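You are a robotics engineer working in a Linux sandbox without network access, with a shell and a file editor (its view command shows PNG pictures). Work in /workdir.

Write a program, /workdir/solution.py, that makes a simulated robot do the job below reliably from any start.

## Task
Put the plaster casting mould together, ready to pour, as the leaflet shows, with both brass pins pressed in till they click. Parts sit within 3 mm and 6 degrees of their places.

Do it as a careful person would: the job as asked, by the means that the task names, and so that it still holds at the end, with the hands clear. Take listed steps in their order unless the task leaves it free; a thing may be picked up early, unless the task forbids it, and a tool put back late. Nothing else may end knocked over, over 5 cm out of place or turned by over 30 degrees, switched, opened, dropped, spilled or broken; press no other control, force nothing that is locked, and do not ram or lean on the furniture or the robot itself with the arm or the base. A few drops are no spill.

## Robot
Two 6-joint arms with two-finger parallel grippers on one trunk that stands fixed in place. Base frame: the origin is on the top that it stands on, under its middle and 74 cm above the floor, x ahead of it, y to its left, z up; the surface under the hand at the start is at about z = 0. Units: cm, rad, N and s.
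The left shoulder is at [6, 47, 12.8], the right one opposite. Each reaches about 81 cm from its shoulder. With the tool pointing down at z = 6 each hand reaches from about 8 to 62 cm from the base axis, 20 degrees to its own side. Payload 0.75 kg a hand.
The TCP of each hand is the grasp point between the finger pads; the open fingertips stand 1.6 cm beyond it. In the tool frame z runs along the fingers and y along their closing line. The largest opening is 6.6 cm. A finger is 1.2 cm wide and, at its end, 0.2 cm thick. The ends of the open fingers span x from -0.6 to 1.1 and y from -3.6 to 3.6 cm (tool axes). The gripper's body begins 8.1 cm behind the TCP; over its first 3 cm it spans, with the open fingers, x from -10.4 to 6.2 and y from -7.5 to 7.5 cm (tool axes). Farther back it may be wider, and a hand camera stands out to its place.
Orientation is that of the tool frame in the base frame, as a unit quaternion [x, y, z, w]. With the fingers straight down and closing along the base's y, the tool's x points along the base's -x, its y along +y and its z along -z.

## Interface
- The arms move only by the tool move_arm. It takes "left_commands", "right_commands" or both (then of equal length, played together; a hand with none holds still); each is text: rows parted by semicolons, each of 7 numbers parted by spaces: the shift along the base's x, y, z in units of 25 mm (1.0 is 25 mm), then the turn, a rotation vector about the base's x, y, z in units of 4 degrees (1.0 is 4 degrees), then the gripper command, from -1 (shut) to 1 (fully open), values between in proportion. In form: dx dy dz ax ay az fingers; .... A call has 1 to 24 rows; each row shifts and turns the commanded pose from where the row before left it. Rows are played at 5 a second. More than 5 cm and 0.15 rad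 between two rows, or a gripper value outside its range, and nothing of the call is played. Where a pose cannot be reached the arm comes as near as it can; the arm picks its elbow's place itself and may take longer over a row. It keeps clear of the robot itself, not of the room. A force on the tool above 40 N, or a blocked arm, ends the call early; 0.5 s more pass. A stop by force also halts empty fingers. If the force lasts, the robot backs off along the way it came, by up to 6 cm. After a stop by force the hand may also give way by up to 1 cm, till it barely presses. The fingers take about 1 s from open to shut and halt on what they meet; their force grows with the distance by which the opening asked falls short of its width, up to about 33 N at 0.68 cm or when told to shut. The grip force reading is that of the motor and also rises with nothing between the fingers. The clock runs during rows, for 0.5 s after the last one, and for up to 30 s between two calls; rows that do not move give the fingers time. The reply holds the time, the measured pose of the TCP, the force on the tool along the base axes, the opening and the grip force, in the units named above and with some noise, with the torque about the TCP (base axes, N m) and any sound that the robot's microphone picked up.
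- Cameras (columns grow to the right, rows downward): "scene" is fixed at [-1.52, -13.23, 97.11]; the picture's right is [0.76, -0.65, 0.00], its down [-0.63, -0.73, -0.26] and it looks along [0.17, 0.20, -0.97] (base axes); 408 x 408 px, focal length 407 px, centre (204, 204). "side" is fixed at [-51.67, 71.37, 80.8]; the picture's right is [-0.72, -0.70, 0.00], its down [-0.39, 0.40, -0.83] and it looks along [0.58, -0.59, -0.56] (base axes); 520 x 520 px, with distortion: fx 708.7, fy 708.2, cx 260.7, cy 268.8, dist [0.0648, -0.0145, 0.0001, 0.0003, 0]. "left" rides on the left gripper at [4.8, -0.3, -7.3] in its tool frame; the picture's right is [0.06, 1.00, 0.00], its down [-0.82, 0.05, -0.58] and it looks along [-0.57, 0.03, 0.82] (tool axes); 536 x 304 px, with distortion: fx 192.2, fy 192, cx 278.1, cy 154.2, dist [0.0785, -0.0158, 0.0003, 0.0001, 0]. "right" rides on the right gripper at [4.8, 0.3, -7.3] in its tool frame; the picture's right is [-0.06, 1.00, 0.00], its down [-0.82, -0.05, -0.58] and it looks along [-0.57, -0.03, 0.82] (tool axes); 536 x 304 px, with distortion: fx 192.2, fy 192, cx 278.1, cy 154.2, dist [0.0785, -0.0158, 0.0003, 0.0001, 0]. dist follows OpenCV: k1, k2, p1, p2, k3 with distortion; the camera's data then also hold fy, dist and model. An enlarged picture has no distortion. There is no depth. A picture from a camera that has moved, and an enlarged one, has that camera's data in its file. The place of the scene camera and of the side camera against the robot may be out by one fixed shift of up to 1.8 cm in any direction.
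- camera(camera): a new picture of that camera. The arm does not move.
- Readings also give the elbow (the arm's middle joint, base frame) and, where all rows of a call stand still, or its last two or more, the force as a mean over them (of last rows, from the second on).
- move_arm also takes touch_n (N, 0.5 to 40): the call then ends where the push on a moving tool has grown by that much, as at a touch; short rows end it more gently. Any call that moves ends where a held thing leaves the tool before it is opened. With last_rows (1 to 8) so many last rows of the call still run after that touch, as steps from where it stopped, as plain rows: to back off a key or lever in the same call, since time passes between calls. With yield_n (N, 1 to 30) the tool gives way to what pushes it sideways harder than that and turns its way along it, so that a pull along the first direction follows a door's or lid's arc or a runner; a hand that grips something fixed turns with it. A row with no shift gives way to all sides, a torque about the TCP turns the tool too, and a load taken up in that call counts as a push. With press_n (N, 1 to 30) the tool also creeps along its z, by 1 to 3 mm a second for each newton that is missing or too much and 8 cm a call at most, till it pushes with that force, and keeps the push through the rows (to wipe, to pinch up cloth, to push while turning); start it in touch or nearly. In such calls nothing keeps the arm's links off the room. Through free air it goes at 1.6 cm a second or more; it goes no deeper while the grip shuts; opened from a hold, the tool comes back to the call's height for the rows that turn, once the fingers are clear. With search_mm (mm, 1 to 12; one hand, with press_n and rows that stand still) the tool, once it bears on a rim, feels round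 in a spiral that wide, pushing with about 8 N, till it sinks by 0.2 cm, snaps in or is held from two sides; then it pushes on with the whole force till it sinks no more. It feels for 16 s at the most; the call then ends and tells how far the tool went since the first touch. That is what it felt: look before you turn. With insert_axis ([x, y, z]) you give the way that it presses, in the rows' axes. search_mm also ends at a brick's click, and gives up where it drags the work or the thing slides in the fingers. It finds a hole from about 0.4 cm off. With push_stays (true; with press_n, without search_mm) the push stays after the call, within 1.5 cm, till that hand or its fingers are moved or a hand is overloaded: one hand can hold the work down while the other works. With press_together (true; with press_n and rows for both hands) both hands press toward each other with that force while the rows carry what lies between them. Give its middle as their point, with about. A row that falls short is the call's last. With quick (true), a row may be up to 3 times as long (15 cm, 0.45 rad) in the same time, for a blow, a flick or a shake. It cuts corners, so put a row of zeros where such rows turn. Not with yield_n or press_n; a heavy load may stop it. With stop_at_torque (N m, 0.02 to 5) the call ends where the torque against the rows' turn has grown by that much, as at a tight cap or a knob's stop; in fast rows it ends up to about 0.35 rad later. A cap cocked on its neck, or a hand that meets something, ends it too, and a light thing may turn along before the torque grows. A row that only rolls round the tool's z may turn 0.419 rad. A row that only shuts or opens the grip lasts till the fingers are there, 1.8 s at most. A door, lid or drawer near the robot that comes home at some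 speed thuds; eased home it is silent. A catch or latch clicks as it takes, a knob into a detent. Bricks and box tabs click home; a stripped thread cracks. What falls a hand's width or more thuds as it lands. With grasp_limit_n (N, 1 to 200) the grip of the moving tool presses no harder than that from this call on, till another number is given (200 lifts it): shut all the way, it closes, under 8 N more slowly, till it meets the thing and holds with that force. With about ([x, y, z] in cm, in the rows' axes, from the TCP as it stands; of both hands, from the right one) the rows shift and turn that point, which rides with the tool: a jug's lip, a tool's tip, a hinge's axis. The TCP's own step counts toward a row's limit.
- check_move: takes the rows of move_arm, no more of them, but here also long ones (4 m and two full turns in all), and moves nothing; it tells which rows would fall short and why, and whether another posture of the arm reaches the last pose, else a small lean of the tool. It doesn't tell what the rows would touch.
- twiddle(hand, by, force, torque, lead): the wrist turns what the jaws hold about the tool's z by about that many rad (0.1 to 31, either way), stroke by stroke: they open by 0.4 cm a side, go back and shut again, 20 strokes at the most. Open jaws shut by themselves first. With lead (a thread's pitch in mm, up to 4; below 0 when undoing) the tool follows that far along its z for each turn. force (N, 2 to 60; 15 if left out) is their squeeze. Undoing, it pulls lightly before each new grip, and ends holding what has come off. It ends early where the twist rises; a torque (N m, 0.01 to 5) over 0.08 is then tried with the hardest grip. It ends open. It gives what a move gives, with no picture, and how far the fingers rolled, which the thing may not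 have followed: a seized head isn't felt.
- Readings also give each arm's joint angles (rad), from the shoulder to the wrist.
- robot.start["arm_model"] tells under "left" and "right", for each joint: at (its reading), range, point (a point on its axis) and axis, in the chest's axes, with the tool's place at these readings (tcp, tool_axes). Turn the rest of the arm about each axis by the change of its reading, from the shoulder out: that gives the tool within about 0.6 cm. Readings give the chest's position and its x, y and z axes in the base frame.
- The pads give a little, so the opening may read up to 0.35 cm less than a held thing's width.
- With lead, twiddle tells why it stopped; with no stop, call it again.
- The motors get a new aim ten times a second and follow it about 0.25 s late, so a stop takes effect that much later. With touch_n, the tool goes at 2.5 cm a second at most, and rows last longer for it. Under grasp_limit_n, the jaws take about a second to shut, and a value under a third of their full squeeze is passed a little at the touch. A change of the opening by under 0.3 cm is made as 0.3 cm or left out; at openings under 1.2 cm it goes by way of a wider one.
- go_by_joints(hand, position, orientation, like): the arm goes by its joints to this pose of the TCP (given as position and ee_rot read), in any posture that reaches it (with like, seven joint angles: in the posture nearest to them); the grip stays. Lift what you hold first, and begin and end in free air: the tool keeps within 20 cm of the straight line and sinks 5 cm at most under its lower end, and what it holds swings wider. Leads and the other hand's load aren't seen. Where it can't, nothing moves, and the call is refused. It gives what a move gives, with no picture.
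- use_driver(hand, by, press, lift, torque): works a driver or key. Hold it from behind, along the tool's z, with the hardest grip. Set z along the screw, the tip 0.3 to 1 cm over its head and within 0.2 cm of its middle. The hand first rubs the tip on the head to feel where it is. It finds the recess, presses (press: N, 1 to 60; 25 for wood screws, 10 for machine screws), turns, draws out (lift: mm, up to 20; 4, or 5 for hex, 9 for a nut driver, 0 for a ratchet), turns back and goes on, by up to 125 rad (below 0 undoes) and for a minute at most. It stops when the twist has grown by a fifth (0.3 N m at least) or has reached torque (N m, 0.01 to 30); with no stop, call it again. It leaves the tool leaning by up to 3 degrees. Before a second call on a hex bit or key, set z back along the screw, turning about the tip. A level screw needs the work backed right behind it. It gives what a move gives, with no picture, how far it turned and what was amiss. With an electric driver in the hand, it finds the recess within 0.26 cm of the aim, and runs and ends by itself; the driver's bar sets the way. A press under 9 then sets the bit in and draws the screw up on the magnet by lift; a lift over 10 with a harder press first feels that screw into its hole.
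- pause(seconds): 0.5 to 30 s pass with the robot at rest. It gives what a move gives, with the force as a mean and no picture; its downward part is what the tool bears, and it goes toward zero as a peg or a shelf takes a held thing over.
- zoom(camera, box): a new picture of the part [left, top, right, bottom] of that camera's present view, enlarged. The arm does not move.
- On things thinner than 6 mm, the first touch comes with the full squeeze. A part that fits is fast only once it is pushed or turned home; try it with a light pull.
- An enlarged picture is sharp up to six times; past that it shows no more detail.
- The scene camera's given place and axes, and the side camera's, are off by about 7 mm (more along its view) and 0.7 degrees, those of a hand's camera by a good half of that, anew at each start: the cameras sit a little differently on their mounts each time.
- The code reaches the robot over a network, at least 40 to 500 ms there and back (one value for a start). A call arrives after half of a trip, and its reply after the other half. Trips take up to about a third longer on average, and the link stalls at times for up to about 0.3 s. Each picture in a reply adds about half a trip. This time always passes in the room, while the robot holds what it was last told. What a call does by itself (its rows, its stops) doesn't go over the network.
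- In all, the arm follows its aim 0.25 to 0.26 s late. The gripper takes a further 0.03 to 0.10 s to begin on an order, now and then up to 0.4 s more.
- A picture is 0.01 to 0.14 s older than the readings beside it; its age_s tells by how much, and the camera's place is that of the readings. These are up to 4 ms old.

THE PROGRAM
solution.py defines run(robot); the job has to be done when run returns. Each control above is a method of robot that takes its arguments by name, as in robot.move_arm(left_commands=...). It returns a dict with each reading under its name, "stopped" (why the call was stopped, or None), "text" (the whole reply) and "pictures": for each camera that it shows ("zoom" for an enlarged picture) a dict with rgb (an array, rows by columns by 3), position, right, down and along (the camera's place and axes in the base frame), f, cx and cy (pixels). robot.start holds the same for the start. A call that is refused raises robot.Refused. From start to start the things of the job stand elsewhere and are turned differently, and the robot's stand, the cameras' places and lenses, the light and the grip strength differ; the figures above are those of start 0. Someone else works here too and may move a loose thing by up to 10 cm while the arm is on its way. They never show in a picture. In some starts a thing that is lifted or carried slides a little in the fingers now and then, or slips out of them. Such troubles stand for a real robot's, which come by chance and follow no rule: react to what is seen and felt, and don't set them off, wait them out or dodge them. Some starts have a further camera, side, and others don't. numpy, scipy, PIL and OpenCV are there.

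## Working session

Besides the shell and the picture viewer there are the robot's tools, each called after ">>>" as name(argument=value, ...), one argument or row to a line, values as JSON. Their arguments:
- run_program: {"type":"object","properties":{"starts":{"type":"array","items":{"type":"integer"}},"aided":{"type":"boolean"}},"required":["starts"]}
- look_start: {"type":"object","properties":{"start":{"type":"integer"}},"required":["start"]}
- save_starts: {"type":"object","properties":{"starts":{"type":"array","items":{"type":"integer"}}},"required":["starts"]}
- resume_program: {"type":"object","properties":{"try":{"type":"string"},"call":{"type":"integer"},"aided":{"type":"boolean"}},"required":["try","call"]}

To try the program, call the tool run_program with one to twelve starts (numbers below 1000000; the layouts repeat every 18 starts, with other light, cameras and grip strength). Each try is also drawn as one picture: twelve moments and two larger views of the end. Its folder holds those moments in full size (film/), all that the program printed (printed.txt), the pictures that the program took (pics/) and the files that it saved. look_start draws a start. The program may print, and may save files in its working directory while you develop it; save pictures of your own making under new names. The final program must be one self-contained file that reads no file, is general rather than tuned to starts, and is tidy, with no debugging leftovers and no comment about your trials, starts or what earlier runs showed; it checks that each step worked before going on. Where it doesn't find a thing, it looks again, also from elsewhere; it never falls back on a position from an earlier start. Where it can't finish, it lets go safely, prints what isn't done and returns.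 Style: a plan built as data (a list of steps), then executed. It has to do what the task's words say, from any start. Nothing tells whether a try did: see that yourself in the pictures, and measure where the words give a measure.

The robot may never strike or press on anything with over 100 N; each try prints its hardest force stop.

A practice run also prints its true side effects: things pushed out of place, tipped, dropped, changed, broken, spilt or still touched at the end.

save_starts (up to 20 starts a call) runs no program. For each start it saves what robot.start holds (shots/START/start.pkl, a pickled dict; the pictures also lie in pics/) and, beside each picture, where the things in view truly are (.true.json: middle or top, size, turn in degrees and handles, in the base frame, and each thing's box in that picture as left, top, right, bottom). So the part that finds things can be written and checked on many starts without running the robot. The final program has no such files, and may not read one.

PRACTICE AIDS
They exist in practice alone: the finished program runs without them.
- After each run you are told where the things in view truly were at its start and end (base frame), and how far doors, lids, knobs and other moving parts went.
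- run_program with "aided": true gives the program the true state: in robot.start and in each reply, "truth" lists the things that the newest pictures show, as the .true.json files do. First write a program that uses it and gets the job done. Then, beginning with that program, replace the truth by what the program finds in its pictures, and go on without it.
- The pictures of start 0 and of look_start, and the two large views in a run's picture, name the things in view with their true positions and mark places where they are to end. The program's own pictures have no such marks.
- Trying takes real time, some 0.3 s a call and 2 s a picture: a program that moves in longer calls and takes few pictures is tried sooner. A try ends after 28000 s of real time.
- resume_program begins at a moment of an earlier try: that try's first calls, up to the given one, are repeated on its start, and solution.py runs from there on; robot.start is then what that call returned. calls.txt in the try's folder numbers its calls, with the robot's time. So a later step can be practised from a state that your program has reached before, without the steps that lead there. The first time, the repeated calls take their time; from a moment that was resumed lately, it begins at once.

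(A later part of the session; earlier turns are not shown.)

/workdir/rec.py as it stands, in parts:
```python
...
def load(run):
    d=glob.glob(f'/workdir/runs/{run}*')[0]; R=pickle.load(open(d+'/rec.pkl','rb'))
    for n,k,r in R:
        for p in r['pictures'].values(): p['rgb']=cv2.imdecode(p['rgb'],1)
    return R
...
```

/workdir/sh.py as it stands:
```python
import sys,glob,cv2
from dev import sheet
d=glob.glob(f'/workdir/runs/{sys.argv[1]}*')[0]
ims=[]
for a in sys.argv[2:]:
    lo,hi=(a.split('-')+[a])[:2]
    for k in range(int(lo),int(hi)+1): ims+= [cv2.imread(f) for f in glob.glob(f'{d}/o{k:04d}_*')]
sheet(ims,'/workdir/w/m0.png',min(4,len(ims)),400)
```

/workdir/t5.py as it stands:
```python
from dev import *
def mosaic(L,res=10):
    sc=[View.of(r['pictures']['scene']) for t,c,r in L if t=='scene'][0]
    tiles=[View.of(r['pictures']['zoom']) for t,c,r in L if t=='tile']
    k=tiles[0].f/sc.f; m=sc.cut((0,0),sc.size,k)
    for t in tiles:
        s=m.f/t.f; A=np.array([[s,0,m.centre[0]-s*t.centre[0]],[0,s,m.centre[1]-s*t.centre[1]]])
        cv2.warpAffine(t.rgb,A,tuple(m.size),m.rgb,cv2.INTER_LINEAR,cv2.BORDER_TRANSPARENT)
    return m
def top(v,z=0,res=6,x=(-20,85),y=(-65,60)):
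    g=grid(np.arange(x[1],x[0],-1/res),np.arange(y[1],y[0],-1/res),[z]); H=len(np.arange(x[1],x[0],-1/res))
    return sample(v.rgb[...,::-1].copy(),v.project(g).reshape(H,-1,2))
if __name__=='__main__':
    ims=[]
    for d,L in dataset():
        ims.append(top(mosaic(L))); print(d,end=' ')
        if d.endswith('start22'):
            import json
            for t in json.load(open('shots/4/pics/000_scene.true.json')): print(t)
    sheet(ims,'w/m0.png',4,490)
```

View /workdir/runs/017_start6/film.png

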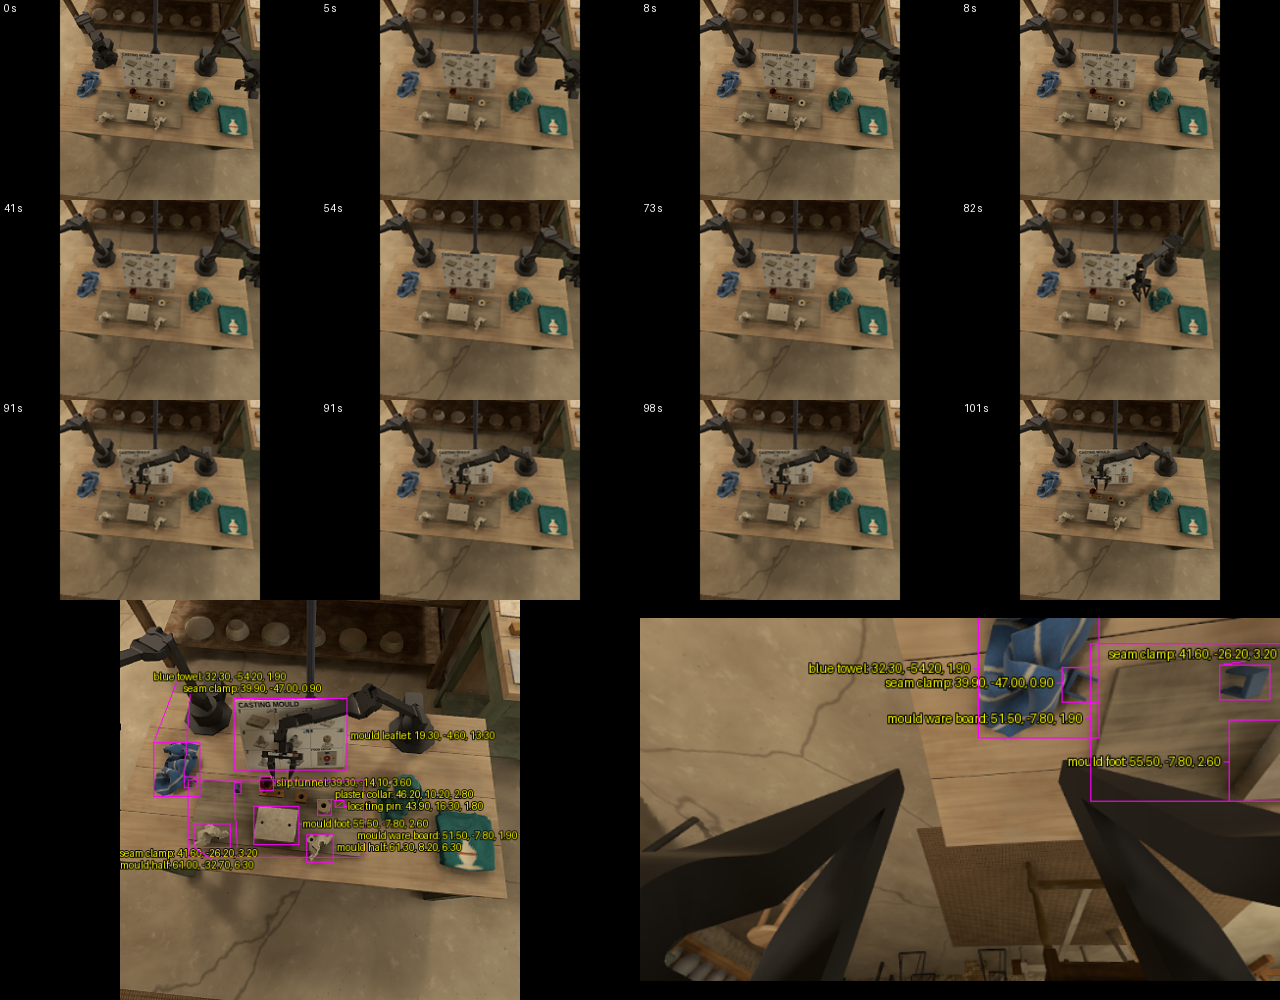

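```bash
cd /workdir && ls runs/017_start6/pics | head; ls shots/6/pics; cat t11.py; cat dev.py; cat p2.sh
```

```text
000_left.json
000_left.png
000_right.json
000_right.png
000_scene.json
000_scene.png
000_side.json
000_side.png
006_scene.json
006_scene.png
000_left.json
000_left.png
000_left.true.json
000_right.json
000_right.png
000_right.true.json
000_scene.json
000_scene.png
000_scene.true.json
000_side.json
000_side.png
000_side.true.json
from dev import *
from t10 import truth,NAMES
from t5 import mosaic
import time,kin
class Mock:
    def __init__(s,n,L):
        s.L=L; s.start=dict([r for t,c,r in L if t=='park'][-1]); s.start['pictures']=dict(pickle.load(open(f'shots/{n%18}/start.pkl','rb'))['pictures']); s.start['pictures'].pop('side',None)
        for t,c,r in L:
            if t in('scene','side'): s.start['pictures'][t]=r['pictures'][t]
        if NOSIDE: s.start['pictures'].pop('side',None)
        s.m=mosaic(L)
    def camera(s,camera): return {'pictures':s.start['pictures']}
    def zoom(s,camera,box):
        p=s.start['pictures'][camera]; W=p['rgb'].shape[1]; k=W/(box[2]-box[0]); o=View.of(p)
        v=View(np.zeros((W,W,3),np.uint8),o.pose,o.f*k,(np.array([p['cx'],p['cy']])-box[:2])*k-.5); v.paste(o)
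        if camera=='scene': v.paste(s.m)
        for t,c,r in s.L:
            if isinstance(t,tuple) and t[0]==camera and k>3.2: v.paste(View.of(r['pictures']['zoom']))
        return {'pictures':{'zoom':dict(rgb=v.rgb,position=p['position'],right=p['right'],down=p['down'],along=p['along'],f=v.f,cx=v.centre[0]+.5,cy=v.centre[1]+.5)}}
NOSIDE='noside' in sys.argv
import dev
_id=dev.identify
def ident(views,kind,*a):
    r=_id(views,kind,*a); LOG.append(f'{kind.name[:2]}{r[0]*100:.0f}'); return r
dev.identify=ident
def report(w,n):
    T=truth(n); out=[]; o=np.array([t for t in T if t['name']=='mould foot'][0]['centre'])-w.foot.middle; o[2]=0
    for name,kind in NAMES.items():
        for t in T:
            if t['name']!=name: continue
            off={BOARD:(0,0,1.9),LEAFLET:(0,0,13.3)}.get(kind,kind.shape.centre)
            c=[(np.linalg.norm(moved(x.pose,off)+o-t['centre']),x) for x in w.all_of(kind)]
            if not c: out.append(f'{kind.name}:MISSING'); continue
            e,x=min(c,key=lambda a:a[0]); tl=np.degrees(np.arccos(x.pose[2,2]))
            if kind is PIN: tl=min(tl,180-tl); tt=min(t['tilt'],180-t['tilt'])
            else: tt=t['tilt']
            if e>1.0 or abs(tl-tt)>6: out.append(f"{kind.name}:{e:.1f}cm tilt {tl:.0f}/{t['tilt']}")
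    return out
if __name__=='__main__':
 ims=[]
 for d,L in dataset():
    n=int(d.split('start')[1])
    if len([a for a in sys.argv[1:] if a.isdigit()]) and str(n) not in sys.argv: continue
    LOG=[]; t0=time.time(); w=World(Mock(n,L)); cam=w.fixed[0]; m=cam.mosaic()
    for kind in WANTED: w.find(cam,m,kind)
    w.map_cloth(cam,m)
    print(n,len(w.fixed),f'{time.time()-t0:.0f}s',' '.join(LOG),report(w,n),flush=True)
    cv2.imwrite(f'w/det{n}.png',draw(cam.current(m),[t.item for t in w.things]))
    o=np.array([t for t in truth(n) if t['name']=='mould foot'][0]['centre'])-w.foot.middle; o[2]=0
    pickle.dump(([(t.kind.name,shift(o)@t.pose) for t in w.things],w.cloth,w.arms[0].robot.start),open(f'w/world{n}.pkl','wb'))
import glob,pickle,sys,os
for _f in sorted(glob.glob('/workdir/src/*.py')): exec(compile(open(_f).read(),_f,'exec'))
np.set_printoptions(precision=2,suppress=True,linewidth=200)
def draw(view,items,screens=(),col=(0,255,0),im=None,k=1):
    if im is None:
        im=np.ascontiguousarray(view.rgb[...,::-1]); im=np.clip(im*(150/np.percentile(im,90)),0,255).astype(np.uint8)
        if k!=1: im=cv2.resize(im,None,fx=k,fy=k,interpolation=cv2.INTER_CUBIC)
    if items:
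        e=expected_edges(view,items,screens)
        for p in (e.pixels+.5)*k-.5: cv2.circle(im,(int(p[0]*16),int(p[1]*16)),10,col,-1,cv2.LINE_AA,4)
    return im
def sheet(ims,path,cols=4,size=400):
    out=[]
    for im in ims:
        s=size/max(im.shape[:2]); im=cv2.resize(im,None,fx=s,fy=s,interpolation=cv2.INTER_AREA if s<1 else cv2.INTER_CUBIC); out.append(im)
    h=max(i.shape[0] for i in out); w=max(i.shape[1] for i in out)
    S=np.zeros((h*((len(out)+cols-1)//cols),w*cols,3),np.uint8)
    for k,im in enumerate(out): S[k//cols*h:k//cols*h+im.shape[0],k%cols*w:k%cols*w+im.shape[1]]=im
    cv2.imwrite(path,S)
def dataset():
    for d in sorted(glob.glob('/workdir/runs/00[78]_*')): yield d,pickle.load(open(d+'/log.pkl','rb'))
def align2d(view,items,cm=3.0,res=10):
    c=moved(items[0][1],items[0][0].centre); s=res/view.pixels_per_cm(c); v=view.cut((0,0),view.size,s); r=int(cm*res)
    maps=np.pad(heading_maps(v),((0,0),(r,r),(r,r))); e=expected_edges(v,items); e.pixels=e.pixels+r
    sc=slide(maps,e,r); i,j=np.unravel_index(sc.argmax(),sc.shape)
    return shift(view.pose[:3,:2]@np.array([j-r,i-r])/res),sc.max()
(OMP_NUM_THREADS=1 OPENBLAS_NUM_THREADS=1 python3 "$@" 25 12 13 17 18 19 > w/a.txt 2>&1 & OMP_NUM_THREADS=1 OPENBLAS_NUM_THREADS=1 python3 "$@" 22 24 27 28 29 34 > w/b.txt 2>&1; wait); cat w/a.txt w/b.txt
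```

```bash
cd /workdir && cat > t20.py <<'E'
import json,numpy as np
for n in range(18):
    T=json.load(open(f'shots/{n}/pics/000_scene.true.json'))['things']
    g=lambda s:[t for t in T if t['name']==s]
    b=g('mould ware board')[0]; l=g('mould leaflet'); f=g('mould foot')[0]
    a=np.radians(b['yaw']); R=np.array([[np.cos(a),np.sin(a)],[-np.sin(a),np.cos(a)]])
    rel=lambda t:np.round(R@(np.array(t['centre'][:2])-b['centre'][:2]),1)
    j=json.load(open(f'shots/{n}/pics/000_scene.json'))
    print(n,'board',b['centre'][:2],b['yaw'],'leaf',[(rel(x),round(x['yaw']-b['yaw']),x['tilt']) for x in l],'foot',rel(f),round(f['yaw']-b['yaw']),'cam',np.round(j['position']) if 'position' in j else j.keys(), [ (t['name'][:6],t['centre'][:2]) for t in T if t['name'].split()[0] in('blue','teal')])
E
python3 t20.py; cat t10.py | head -20; cat t5.py | head -20
```

```text
0 board [19.0, -2.5] -90.0 leaf [(array([-6.3, 30.2]), 5, 0)] foot [-0. -4.] 0 cam [ -2. -13.  97.] [('blue t', [37.7, 44.1])]
1 board [19.0, -2.5] -90.0 leaf [(array([ 4.7, 26.2]), -1, 0)] foot [-0. -4.] 0 cam [ -7. -10. 102.] [('teal t', [31.8, -51.5]), ('blue t', [37.7, 44.1])]
2 board [19.0, -2.5] -90.0 leaf [(array([-12.1,  30.3]), 0, 0)] foot [-0. -4.] 0 cam [ -6. -21.  95.] [('blue t', [37.7, 44.1])]
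3 board [19.0, -2.5] -90.0 leaf [(array([-5.2, 30.6]), 1, 0)] foot [-0. -4.] 0 cam [-15.  -8.  96.] [('blue t', [37.7, 44.1]), ('teal t', [31.8, -51.5])]
4 board [19.0, -2.5] -90.0 leaf [(array([-5.9, 30.2]), 3, 0)] foot [ 8.8 -3.4] -1 cam [-13.  17.  99.] [('blue t', [37.7, 44.1])]
5 board [20.0, -2.3] -90.0 leaf [(array([ 0.2, 28.8]), 6, 0)] foot [10.2 -3.4] 91 cam [ 16.   6. 102.] [('teal t', [31.8, -51.5]), ('blue t', [37.7, 44.1])]
6 board [51.5, -7.8] 90.0 leaf [(array([ 5.3, 28.9]), 1, 0)] foot [ 0. -4.] 0 cam [ 88.  12. 117.] [('teal t', [38.2, 41.5]), ('blue t', [32.3, -54.2])]
7 board [51.8, -6.3] 89.0 leaf [(array([ 4.8, 27.4]), -6, 0)] foot [-0. -4.] 0 cam [ 87. -18.  96.] [('blue t', [32.2, -54.1]), ('teal t', [38.2, 41.5])]
8 board [19.0, -2.5] -90.0 leaf [(array([ 3.7, 27.8]), -6, 0)] foot [-0. -4.] 0 cam [-15.  14.  92.] [('blue t', [37.7, 44.1])]
9 board [52.9, -7.2] 88.0 leaf [(array([ 8.2, 30.2]), 2, 0)] foot [-0.1 -4. ] 0 cam [ 95.   3. 150.] [('teal t', [38.2, 41.5]), ('blue t', [32.2, -54.1])]
10 board [19.0, -2.5] -90.0 leaf [(array([-9.1, 27.3]), 0, 0)] foot [-0. -4.] 0 cam [-26.  -4. 133.] [('blue t', [37.7, 44.1])]
11 board [19.0, -2.5] -90.0 leaf [(array([ 5.6, 29.4]), -1, 0)] foot [-0. -4.] 0 cam [-19.  19.  98.] [('blue t', [37.7, 44.1])]
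12 board [19.0, -2.5] -90.0 leaf [(array([10.1, 27.2]), -2, 0)] foot [-4.9 -2. ] 77 cam [-11.  15.  97.] [('blue t', [37.7, 44.1])]
13 board [19.8, -2.3] -91.0 leaf [(array([ 1.5, 28.6]), -2, 0)] foot [ 0.1 -4. ] 0 cam [-7.  5. 96.] [('blue t', [37.7, 44.1])]
14 board [51.6, -8.0] 90.0 leaf [(array([ 7.4, 26.4]), 0, 0)] foot [ 0. -4.] 0 cam [ 92.   1. 128.] [('blue t', [32.2, -54.1]), ('teal t', [38.2, 41.5])]
15 board [51.5, -8.5] 87.0 leaf [(array([-4.7, 29.5]), 12, 0)] foot [ 0. -4.] 0 cam [102.   4. 146.] [('teal t', [38.2, 41.5]), ('blue t', [32.2, -54.1])]
16 board [19.0, -2.5] -90.0 leaf [(array([ 3.3, 28.7]), -3, 0)] foot [-0. -4.] 0 cam [-14. -10.  96.] [('blue t', [37.7, 44.1])]
17 board [19.0, -2.5] -90.0 leaf [(array([-5.4, 30.4]), -1, 0)] foot [-0. -4.] 0 cam [ -1.  15. 100.] [('blue t', [37.7, 44.1])]
from dev import *
from t5 import mosaic
import json,time
def truth(n): return json.load(open(f'/workdir/shots/{n%18}/pics/000_scene.true.json'))['things']
NAMES={'mould foot':FOOT,'mould ware board':BOARD,'mould leaflet':LEAFLET,'mould half':HALF,'plaster collar':COLLAR,'slip funnel':FUNNEL,'seam clamp':CLAMP,'locating pin':PIN}
if __name__=='__main__':
 for d,L in dataset():
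    n=int(d.split('start')[1]); m=mosaic(L); m=View(m.rgb,m.pose,m.f,m.centre); T=truth(n); print(n,end=': ')
    spots=np.array([(x,y,0.6) for x,y in grid(np.arange(5,80,22),np.arange(-44,50,22))]); spots=spots[m.contains(m.project(spots),-100)]
    for name,kind in NAMES.items():
        t0=time.time(); C=sorted([c for s in spots for c in seek(m,kind,s,11.5,kind.rests[:1] if kind in(HALF,COLLAR) else kind.rests)],key=lambda c:-c[0])
        out=[];kept=[]
        for sc,P in C:
            c=moved(P,kind.shape.centre)
            if any(np.linalg.norm(c-k)<kind.shape.radius for k in kept): continue
            kept.append(c); e=min(np.linalg.norm(c[:2]-t['centre'][:2]) for t in T if t['name']==name)
            out.append(f"{sc*100:.0f}{'*' if e<3.5 else ''}")
            if len(kept)==(2 if kind in(FOOT,BOARD,LEAFLET) else 4): break
        if kind is FOOT: m.white=np.median(sample(m.rgb,m.project(moved(C[0][1],kind.shape.inner))[None])[0],0).astype(np.float32)
        print(kind.name,' '.join(out),f'({time.time()-t0:.0f}s)',end=' | ')
from dev import *
def mosaic(L,res=10):
    sc=[View.of(r['pictures']['scene']) for t,c,r in L if t=='scene'][0]
    tiles=[View.of(r['pictures']['zoom']) for t,c,r in L if t=='tile']
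    k=tiles[0].f/sc.f; m=sc.cut((0,0),sc.size,k)
    for t in tiles:
        s=m.f/t.f; A=np.array([[s,0,m.centre[0]-s*t.centre[0]],[0,s,m.centre[1]-s*t.centre[1]]])
        cv2.warpAffine(t.rgb,A,tuple(m.size),m.rgb,cv2.INTER_LINEAR,cv2.BORDER_TRANSPARENT)
    return m
def top(v,z=0,res=6,x=(-20,85),y=(-65,60)):
    g=grid(np.arange(x[1],x[0],-1/res),np.arange(y[1],y[0],-1/res),[z]); H=len(np.arange(x[1],x[0],-1/res))
    return sample(v.rgb[...,::-1].copy(),v.project(g).reshape(H,-1,2))
if __name__=='__main__':
    ims=[]
    for d,L in dataset():
        ims.append(top(mosaic(L))); print(d,end=' ')
        if d.endswith('start22'):
            import json
            for t in json.load(open('shots/4/pics/000_scene.true.json')): print(t)
    sheet(ims,'w/m0.png',4,490)
```

View /workdir/runs/017_start6/pics/006_scene.png

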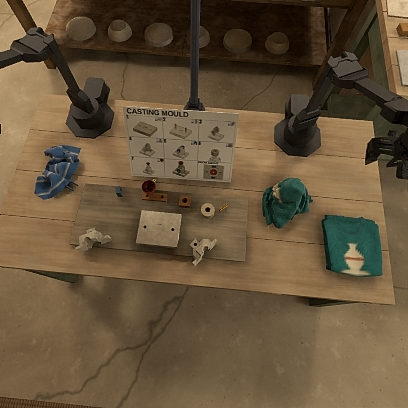

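```bash
cd /workdir && grep -n "TROUBLE\|SITS" runs/017_start3/log.txt | cut -c1-150; echo; grep "TROUBLE\|SITS\|> pick" runs/017_start8/log.txt | cut -c1-150 | head -14; grep -B22 -m1 "no clear" runs/017_start8/log.txt | sed 's/  */ /g; s/ sd \[.*//' | cut -c1-220
```

```text
137:  97  178.1     SITS first pin [0.2 0.6 5.8] 1.8deg
158: 123  219.8     SITS first pin [0.4 0.3 0.3] 1.3deg
264: 305  456.9     TROUBLE the second pin does not go in
332: 392  572.9     SITS second pin [-0.2 -0.1  5.2] 0.4deg
353: 414  602.8     SITS second pin [ 0.  -0.6  0.1] 1.7deg
401: 457  660.0     SITS first half [ 1.2  0.8 -0.2] 0.3deg
472: 544  765.5     SITS second half [ 1.4 -0.1  0.3] 0.5deg
528: 592  834.4     SITS first clamp [ 0.7  1.7 -0.1] 0.5deg
588: 661  924.0     SITS second clamp [ 1.8 -0.9 -0.6] 1.7deg
657: 726 1005.6     SITS second clamp [ 0.5  0.7 -0.7] 0.8deg
720: 768 1065.8     SITS collar [ 2.4  0.3 -0. ] 0.1deg
788: 807 1106.8     SITS collar [ 1.8  0.9 -0.2] 0.2deg
844: 852 1160.4     SITS funnel [ 2.   1.7 -1.4] 2.2deg
909: 901 1213.2     SITS funnel [-0.8  2.1 -1.5] 2.8deg
971: 957 1275.8     SITS funnel [-0.4  2.8 -1.6] 2.1deg
1033:1009 1331.6     SITS funnel [-1.4  1.5 -1.7] 2.8deg

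  45  134.4   > pick T(pin@[25.5 -0.2  1.6] cost 5.8 left lean 70 w1.2 )
 168  305.9     SITS first pin [ 0.4  0.8 11. ] 1.7deg
 196  349.3     SITS first pin [ 0.1 -0.3  0.4] 0.8deg
 196  349.3   > pick T(pin@[ 20.9 -14.5   1.6] cost 5.4 right lean 70 w1.2 )
 246  429.5     SITS second pin [ 0.3  0.5 10.8] 0.4deg
 271  468.4     SITS second pin [-0.1 -0.2 -0.1] 0.2deg
 271  468.4   > pick T(half@[ 7.7 25.6  6.4] cost 1.5 left lean 40 w5.2 )
 326  552.1     SITS first half [0.2 0.8 0. ] 0.1deg
 326  552.1   > pick T(half@[  6.5 -18.4   6.2] cost 14.4 right lean 50 w5.2 stop P([25.4 19.1  1.1] z[0. 0. 1.] x[0. 1. 0.]))
 345  591.4       TROUBLE the right arm has no clear way
 345  591.4         TROUBLE the right arm has no clear way
 345  591.4         TROUBLE the right arm has no clear way
 345  591.4         TROUBLE the right arm has no clear way
 345  591.4         TROUBLE the right arm has no clear way
 324 552.1 o168 left half True q0.52 seen0.23 d0 mm [-0.1 0.1 -0. ] deg [ 0. 0. -0.1]
 324 552.1 o169 left half True q0.50 seen1.00 d1 mm [-0.9 0.1 0.1] deg [-0.2 -0. -0.1]
 325 552.1 o170 scene foot True q0.91 seen0.41 d1 mm [ 0.1 -0.1 -0.1] deg [-0. 0.1 -0.1]
 325 552.1 o171 scene half True q0.59 seen0.94 d1 mm [ 0.2 -0.2 -0.1] deg [ 0.1 -0.1 0. ]
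 326 552.1 o172 side foot True q0.89 seen0.51 d1 mm [ 0.1 -0.1 0.1] deg [0.1 0. 0. ]
 326 552.1 o173 side half True q0.61 seen1.00 d5 mm [-0.3 0.4 -0.2] deg [0. 0.4 0.1]
 326 552.1 SITS first half [0.2 0.8 0. ] 0.1deg
 326 552.1 > advance second half
 326 552.1 > pick T(half@[ 6.5 -18.4 6.2] cost 14.4 right lean 50 w5.2 stop P([25.4 19.1 1.1] z[0. 0. 1.] x[0. 1. 0.]))
 326 552.1 > travel right P([ 10.4 -13.5 12.9] z[-0.47 -0.6 -0.64] x[ 0.39 0.51 -0.77])
 330 572.2 jaws 6.60 -> 6.6
 331 572.2 o174 fingers 0.69 w6.60 [-0.1 -0.1 0.1] offsets [ 6. 0. 11. -31. -17. 4.]
 331 572.2 o175 right half True q0.70 seen0.87 d1 mm [0.3 1.1 0.2] deg [-0.3 0.3 0.1]
 332 574.2 jaws 6.40 -> 6.6
 333 576.1 settle 1 calls miss mm [ 0.1 0.5 -1.3] 0.3deg
 334 576.1 o176 right half True q0.70 seen0.74 d1 mm [ 0.1 -0.1 -0.1] deg [ 0.1 0. -0.1]
 335 577.8 settle 1 calls miss mm [ 0.5 0.3 -0. ] 0.4deg
 342 586.9 push 1.25 lim 4 -> 1.25 -1,-1,-1.0|3,7,-1 -2,-1,-1.7|2,6,-1 -2,-3,-2.4|2,6,-1 -3,-3,-3.4|2,6,-1 -4,-5,-3.9|2,6,-1 -5,-6,-5.5|2,7,-1 -7,-7,-7.2|2,6,-1
 343 588.9 jaws 0.00 -> 5.17
 345 591.4 o177 right half True q0.75 seen0.71 d4 mm [-2.1 0. 1.1] deg [ 0.3 -0.8 0.4]
 345 591.4 > set_down right 1 poses
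 345 591.4 > travel right P([25.4 20.1 13.7] z[ 0.01 0.78 -0.63] x[ 0. -0.63 -0.78])
 345 591.4 TROUBLE the right arm has no clear way
```

```bash
cd /workdir && grep -B48 -m1 "does not go in" runs/017_start3/log.txt | sed 's/  */ /g; s/ sd \[.*//' | grep -v "None\|foot\|jaws" | cut -c1-260
```

```text
 188 327.7 settle 1 calls miss mm [0.8 0.1 0.3] 0.3deg
 189 327.7 o98 right pin True q0.83 seen1.00 d1 mm [-0.6 0.4 -1.2] deg [3.8 2.5 0. ]
 196 336.9 settle 7 calls miss mm [ 0.5 0.1 -0.2] 0.6deg
 197 336.9 o100 right pin True q0.82 seen1.00 d0 mm [-0.1 -0. -0.5] deg [0. 0. 0.1]
 199 339.4 settle 2 calls miss mm [ 0.1 -0.3 -0.3] 0.5deg
 205 346.4 push 1.22 lim 5 -> 0.47 1,1,-1.5|1,1,2 1,0,-3.1|1,1,2 1,0,-4.6|1,0,3 0,1,-4.7|2,1,6 0,1,-4.7|0,0,8 0,1,-4.6|1,2,0
 207 349.3 settle 1 calls miss mm [-0.5 -0.3 -0.5] 0.2deg
 208 349.3 o102 right pin True q0.82 seen1.00 d0 mm [-0. -0. -0.2] deg [-0.1 0. 0. ]
 210 351.8 settle 2 calls miss mm [ 0.3 -0.8 -0.1] 0.4deg
 211 351.8 o104 right pin True q0.82 seen1.00 d0 mm [-0. -0. -0.2] deg [-0. 0. 0.]
 219 361.3 settle 8 calls miss mm [ 0.5 -0.5 -1.4] 0.9deg
 223 365.9 push 1.11 lim 5 -> 0.36 -1,-1,-3.4|0,1,2 -1,1,-3.6|0,-1,7 -1,1,-3.6|-0,-1,11 -1,1,-3.5|1,2,0
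 226 370.1 settle 2 calls miss mm [-0.4 -0.6 -0.6] 0.3deg
 227 370.1 o106 right pin True q0.82 seen1.00 d0 mm [-0. -0. -0.1] deg [-0.1 0. 0. ]
 234 378.5 settle 7 calls miss mm [-0.1 -0.5 -0.3] 0.7deg
 235 378.5 o108 right pin True q0.82 seen1.00 d0 mm [-0. -0. -0.1] deg [-0. -0. -0.]
 237 381.0 settle 2 calls miss mm [ 0.2 -0.1 -0.1] 0.6deg
 242 386.9 push 1.24 lim 5 -> 0.52 -1,-2,-3.2|0,1,2 -1,-0,-5.3|1,1,3 -1,0,-5.2|0,-0,6 -1,1,-5.2|0,1,10 -2,-0,-5.0|0,-0,-0
 244 389.8 settle 1 calls miss mm [-0.8 0.9 0.7] 0.2deg
 245 389.8 o110 right pin True q0.82 seen1.00 d0 mm [-0. -0. -0.] deg [-0. -0. -0.]
 248 393.5 settle 3 calls miss mm [ 0.2 -0.2 -0.7] 0.4deg
 249 393.5 o112 right pin True q0.82 seen1.00 d0 mm [-0. -0. -0.] deg [-0. 0. -0.]
 257 403.1 settle 8 calls miss mm [0.2 1.3 0.6] 0.3deg
 263 410.1 push 1.31 lim 5 -> 0.64 1,2,-1.4|0,0,2 1,2,-1.7|1,1,2 0,-0,-5.9|1,1,4 0,2,-6.2|0,-2,6 0,2,-6.4|1,-1,8 1,2,-6.3|-1,-2,-0
 265 413.0 settle 1 calls miss mm [0.1 0.4 0.2] 0.4deg
 266 413.0 o114 right pin True q0.82 seen1.00 d0 mm [-0. -0. -0.] deg [ 0. 0. -0.]
 269 416.8 settle 3 calls miss mm [-0.2 -0.6 -0.7] 0.2deg
 270 416.8 o116 right pin True q0.82 seen1.00 d0 mm [-0. -0. -0.1] deg [-0. 0. -0.]
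 275 422.8 settle 5 calls miss mm [ 0. -0.1 -0. ] 0.9deg
 280 428.6 push 1.25 lim 5 -> 0.54 -1,-1,-4.0|-0,0,1 -1,0,-5.2|-0,0,4 -1,1,-5.3|0,-0,6 -1,1,-5.4|0,1,10 -3,-0,-5.2|-1,-1,-1
 282 431.5 settle 1 calls miss mm [-1.1 -0.3 0.3] 0.4deg
 283 431.5 o118 right pin True q0.81 seen1.00 d0 mm [-0. 0. -0.] deg [ 0. -0. -0.]
 289 438.7 settle 6 calls miss mm [ 0.1 -0.5 -0.9] 0.2deg
 290 438.7 o120 right pin True q0.82 seen1.00 d0 mm [-0. -0. -0.1] deg [-0. -0. -0.]
 298 448.2 settle 8 calls miss mm [ 0.2 -1.5 -0.6] 0.7deg
 304 455.2 push 1.19 lim 5 -> 0.53 0,1,-2.5|1,1,2 0,-0,-4.3|0,1,2 0,1,-5.1|0,-0,5 0,1,-5.2|1,1,6 -0,1,-5.3|-0,1,8 0,1,-5.2|1,1,0
 305 456.9 TROUBLE the second pin does not go in
```

```bash
cd /workdir && sed -n '158,200p;264,332p' runs/017_start3/log.txt | sed 's/  */ /g; s/ sd \[.*//' | grep -v "None\|jaws\|identify" | cut -c1-230 | grep -v "scene\|side" | head -75; python3 sh.py 017_start3 92-101 114-115
```

```text
 123 219.8 SITS first pin [0.4 0.3 0.3] 1.3deg
 123 219.8 > advance second pin
 123 219.8 > pick T(pin@[ 13.2 -12.9 1.7] cost 15.9 right lean 90 w1.2 stop P([ 28. -35.4 1.7] z[-0.87 0.5 0. ] x[-0. 0. -1.]))
 123 219.8 > travel right P([ 15.1 -12.3 7.6] z[-0.24 0.09 -0.97] x[-0.33 -0.94 -0.01])
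 128 235.3 o74 fingers 0.95 w6.59 [-0.1 -0.1 0.1] offsets [ 4. 5. 6. -40. 13. 41.]
 128 235.3 o75 right pin True q0.87 seen1.00 d1 mm [ 0.1 0.1 -0.5] deg [-0.1 0.1 -0.9]
 128 235.3 o76 right foot True q0.73 seen0.93 d7 mm [ 0.1 -0.4 -1.7] deg [-0.4 0. 0. ]
 128 235.3 o76 right half True q0.48 seen0.06 d0 mm [ 0.3 -0. -0.2] deg [-0. -0. -0.1]
 128 235.3 o77 right pin True q0.78 seen0.62 d1 mm [ 0.1 -0. -0.4] deg [-0.1 0.1 0.1]
 128 235.3 > advance second pin
 128 235.3 > pick T(pin@[ 13.3 -12.8 1.7] cost 16.1 right lean 90 w1.2 stop P([ 28. -35.4 1.7] z[-0.87 0.5 0. ] x[-0. 0. -1.]))
 128 235.3 > travel right P([ 14.8 -13.2 7.6] z[-0.24 0.1 -0.97] x[-0.34 -0.94 -0.01])
 130 238.3 o78 fingers 0.94 w6.59 [-0.1 -0.1 0.1] offsets [ 4. 2. 5. -40. 12. 40.]
 130 238.3 o79 right pin True q0.86 seen1.00 d0 mm [-0.1 -0.1 -0.4] deg [0.4 0.1 0.3]
 130 238.3 o80 right foot True q0.75 seen0.97 d1 mm [ 0. 0. -0.3] deg [-0.1 -0. 0. ]
 130 238.3 o81 right half True q0.55 seen0.34 d0 mm [-0. -0. -0.2] deg [-0. -0.1 -0.1]
 130 238.3 o82 right pin True q0.77 seen0.62 d0 mm [ 0. -0. -0.2] deg [-0. 0.1 0.1]
 132 242.3 settle 1 calls miss mm [ 0. -0.1 0.1] 0.2deg
 133 242.3 o83 right pin True q0.87 seen1.00 d1 mm [0.2 0.3 0. ] deg [ 0.1 0.1 -0. ]
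 134 243.6 settle 1 calls miss mm [0.4 0.1 0.4] 0.1deg
 141 251.8 push 1.49 lim 4 -> 0.85 -1,0,-2.0|1,1,2 -1,0,-3.6|1,1,2 -2,0,-5.6|1,1,2 -2,0,-7.7|1,1,3 -2,0,-8.2|2,0,9 -2,0,-8.2|2,-2,13 -3,-1,-7.9|-1,-1,-0
 144 255.7 o84 right pin True q0.84 seen1.00 d0 mm [ 0.6 -0.5 0. ] deg [-0.5 -0.5 0.2]
 144 255.7 > set_down right 1 poses
 144 255.7 > travel right P([ 26.4 -34.5 7.2] z[ 0.01 0.01 -1. ] x[-0.87 0.5 -0. ])
 146 263.1 settle 1 calls miss mm [ 0.1 1.1 -0.5] 0.3deg
 157 276.1 push 3.00 lim 4 -> 1.91 0,0,-2.8|1,0,2 0,0,-5.1|1,-0,2 0,0,-7.3|1,0,2 -0,0,-9.9|0,0,2 -0,-0,-12.2|1,0,2 -0,0,-14.8|1,0,2 0,0,-17.4|1,1,2 -0,0,-18.7|-1,-1,7 0,1,-19.0|-1,-1,11 0,1,-19.1|-1,-2,15 1,1,-18.7|-1,-1,1
 160 281.7 > advance second pin
 160 281.7 > pick T(pin@[ 26.3 -34.2 1.7] cost 1.8 right lean 38 w1.2 )
 160 281.7 > travel right P([ 31.3 -37. 5.9] z[-0.68 0.39 -0.62] x[ 0.53 -0.31 -0.79])
 164 292.7 o85 fingers 0.86 w6.59 [-0.1 0. -0.1] offsets [ 4. 2. 5. -39. 12. 40.]
 164 292.7 o86 right pin True q0.64 seen1.00 d9 mm [1.1 4.8 1.7] deg [ 0.1 -0. -0.4]
 164 292.7 o86 right funnel True q0.84 seen0.13 d2 mm [-0.6 0.1 0.8] deg [ 0.2 -0.4 -0.4]
 164 292.7 o87 right half True q0.63 seen0.16 d1 mm [ 0.1 -0.1 -1.3] deg [-0.1 0. -0. ]
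 164 292.7 o88 right half True q0.49 seen1.00 d1 mm [ 0.2 0.2 -0. ] deg [ 0.2 -0.1 0. ]
 164 292.7 o89 right collar True q0.49 seen0.95 d4 mm [ 0.9 -0.2 0.9] deg [ 0.3 -0.2 0.2]
 305 456.9 TROUBLE the second pin does not go in
 305 456.9 > take_stock
 305 456.9 > get_clear right
 306 459.3 > set_down right 72 poses
 306 459.3 > travel right P([ 28. -35.4 6.8] z[-0.72 0.44 -0.54] x[ 0.5 -0.21 -0.84])
 309 471.2 settle 1 calls miss mm [-0.4 0. 0. ] 0.2deg
 321 485.2 push 3.00 lim 4 -> 1.77 0,1,-1.8|1,0,1 0,0,-3.5|2,1,2 -0,0,-4.8|1,0,2 -0,0,-7.0|0,0,2 -0,0,-8.7|1,0,2 -0,0,-10.4|1,0,2 -1,0,-12.8|1,1,2 -1,-0,-15.1|0,0,2 -1,0,-17.5|1,0,2 -1,0,-17.8|-0,-0,6 -1,0,-17.7|1,-0,10 -1,0,-17.6
 324 490.7 > get_clear left
 324 490.7 > survey
 336 498.5 > advance second pin
 336 498.5 > pick T(pin@[ 26.2 -34.4 1.7] cost 1.8 right lean 45 w1.2 )
 336 498.5 > travel right P([ 30.7 -37.1 6.5] z[-0.61 0.36 -0.71] x[ 0.61 -0.36 -0.71])
 340 509.6 o131 fingers 0.81 w6.59 [ 0.1 -0.2 -0.1] offsets [ 5. 6. -1. -45. 10. 47.]
 340 509.6 o132 right pin True q0.78 seen1.00 d2 mm [0.4 1.5 0.1] deg [-0.3 -0.8 0.6]
 340 509.6 o132 right foot True q0.50 seen0.02 d0 mm [0.2 0.3 0.5] deg [ 0. 0. -0.]
 340 509.6 o133 right funnel True q0.81 seen0.18 d2 mm [-0.4 -0.2 -0.1] deg [ 0.1 -0.4 0.2]
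 340 509.6 o134 right half True q0.50 seen1.00 d0 mm [0.2 0.1 0.1] deg [ 0.1 0. -0.1]
 340 509.6 o135 right collar True q0.49 seen0.95 d4 mm [ 1.4 -0.6 -1.2] deg [ 0.2 -0. 0.3]
 342 513.7 settle 1 calls miss mm [ 0. -0.4 -0.1] 0.2deg
 343 513.7 o136 right pin True q0.76 seen1.00 d1 mm [-0. 0.4 0.1] deg [0.1 0.2 0.1]
 344 515.0 settle 1 calls miss mm [ 0.5 -0.3 1. ] 0.3deg
 353 525.4 push 1.50 lim 4 -> 1.27 -1,1,-1.6|1,-0,2 -2,1,-3.5|2,-1,2 -3,2,-5.0|1,-0,2 -4,3,-6.9|2,-1,2 -6,3,-8.6|2,-1,2 -7,4,-9.9|2,-1,3 -7,4,-10.0|4,-2,7 -7,4,-10.1|8,-3,11 -7,4,-9.9|1,0,1
 356 529.3 o137 right pin True q0.63 seen1.00 d1 mm [ 0.5 -0.2 -0.3] deg [0.1 0.3 0.9]
 356 529.3 > put right G([14.99 -8.13 2.52])
 356 529.3 > travel right P([16.1 -8.7 9.4] z[-0.63 0.35 -0.69] x[-0.6 0.36 0.72])
 359 538.6 o138 right pin True q0.60 seen1.00 d0 mm [0.1 0.1 0.3] deg [-0.3 -0.3 0. ]
 359 538.6 o139 right foot True q0.93 seen0.79 d2 mm [ 0.3 -0.8 -1. ] deg [-0.1 -0.1 0.2]
 359 538.6 o140 right pin True q0.85 seen0.62 d0 mm [ 0.1 -0. -0.2] deg [-0.1 0.2 0.6]
 363 541.6 settle 2 calls miss mm [-0.5 -0.2 -1.2] 0.1deg
 364 541.6 o145 right pin True q0.61 seen1.00 d0 mm [ 0. -0. -0.1] deg [ 0.3 -0.1 -0.1]
 364 541.6 o146 right foot True q0.93 seen0.84 d1 mm [-0. 0.2 0.1] deg [ 0.1 -0. 0.1]
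 364 541.6 o147 right pin True q0.85 seen0.64 d0 mm [0.1 0.1 0. ] deg [0. 0.1 1.1]
 368 546.5 settle 4 calls miss mm [-0.2 -0.3 -0.7] 0.6deg
 369 546.5 o148 right pin True q0.61 seen1.00 d0 mm [-0.1 0. -0.1] deg [ 0.1 0.4 -0.1]
 369 546.5 o149 right foot True q0.93 seen0.82 d1 mm [-0.1 0.1 0.1] deg [0. 0. 0.1]
 369 546.5 o150 right pin True q0.85 seen0.62 d0 mm [-0. 0.1 0. ] deg [ 0. -0. -0.5]
 376 554.9 settle 7 calls miss mm [ 0.1 -0.6 0.1] 1.0deg
 385 565.3 push 1.26 lim 5 -> 1.14 0,-0,-2.3|1,1,2 -0,1,-4.2|0,1,3 0,1,-5.8|1,1,3 -0,2,-6.7|1,2,3 -0,1,-6.9|1,2,4 0,1,-8.5|-0,1,6 -0,1,-11.0|-1,2,5 -0,2,-11.4|0,2,7 -0,2,-11.4|-0,0,-1
 385 565.3 > let_go right foot@[15. -2.7 2.5]
 388 570.9 > inspect right pin@[15. -8. 5.1]
```

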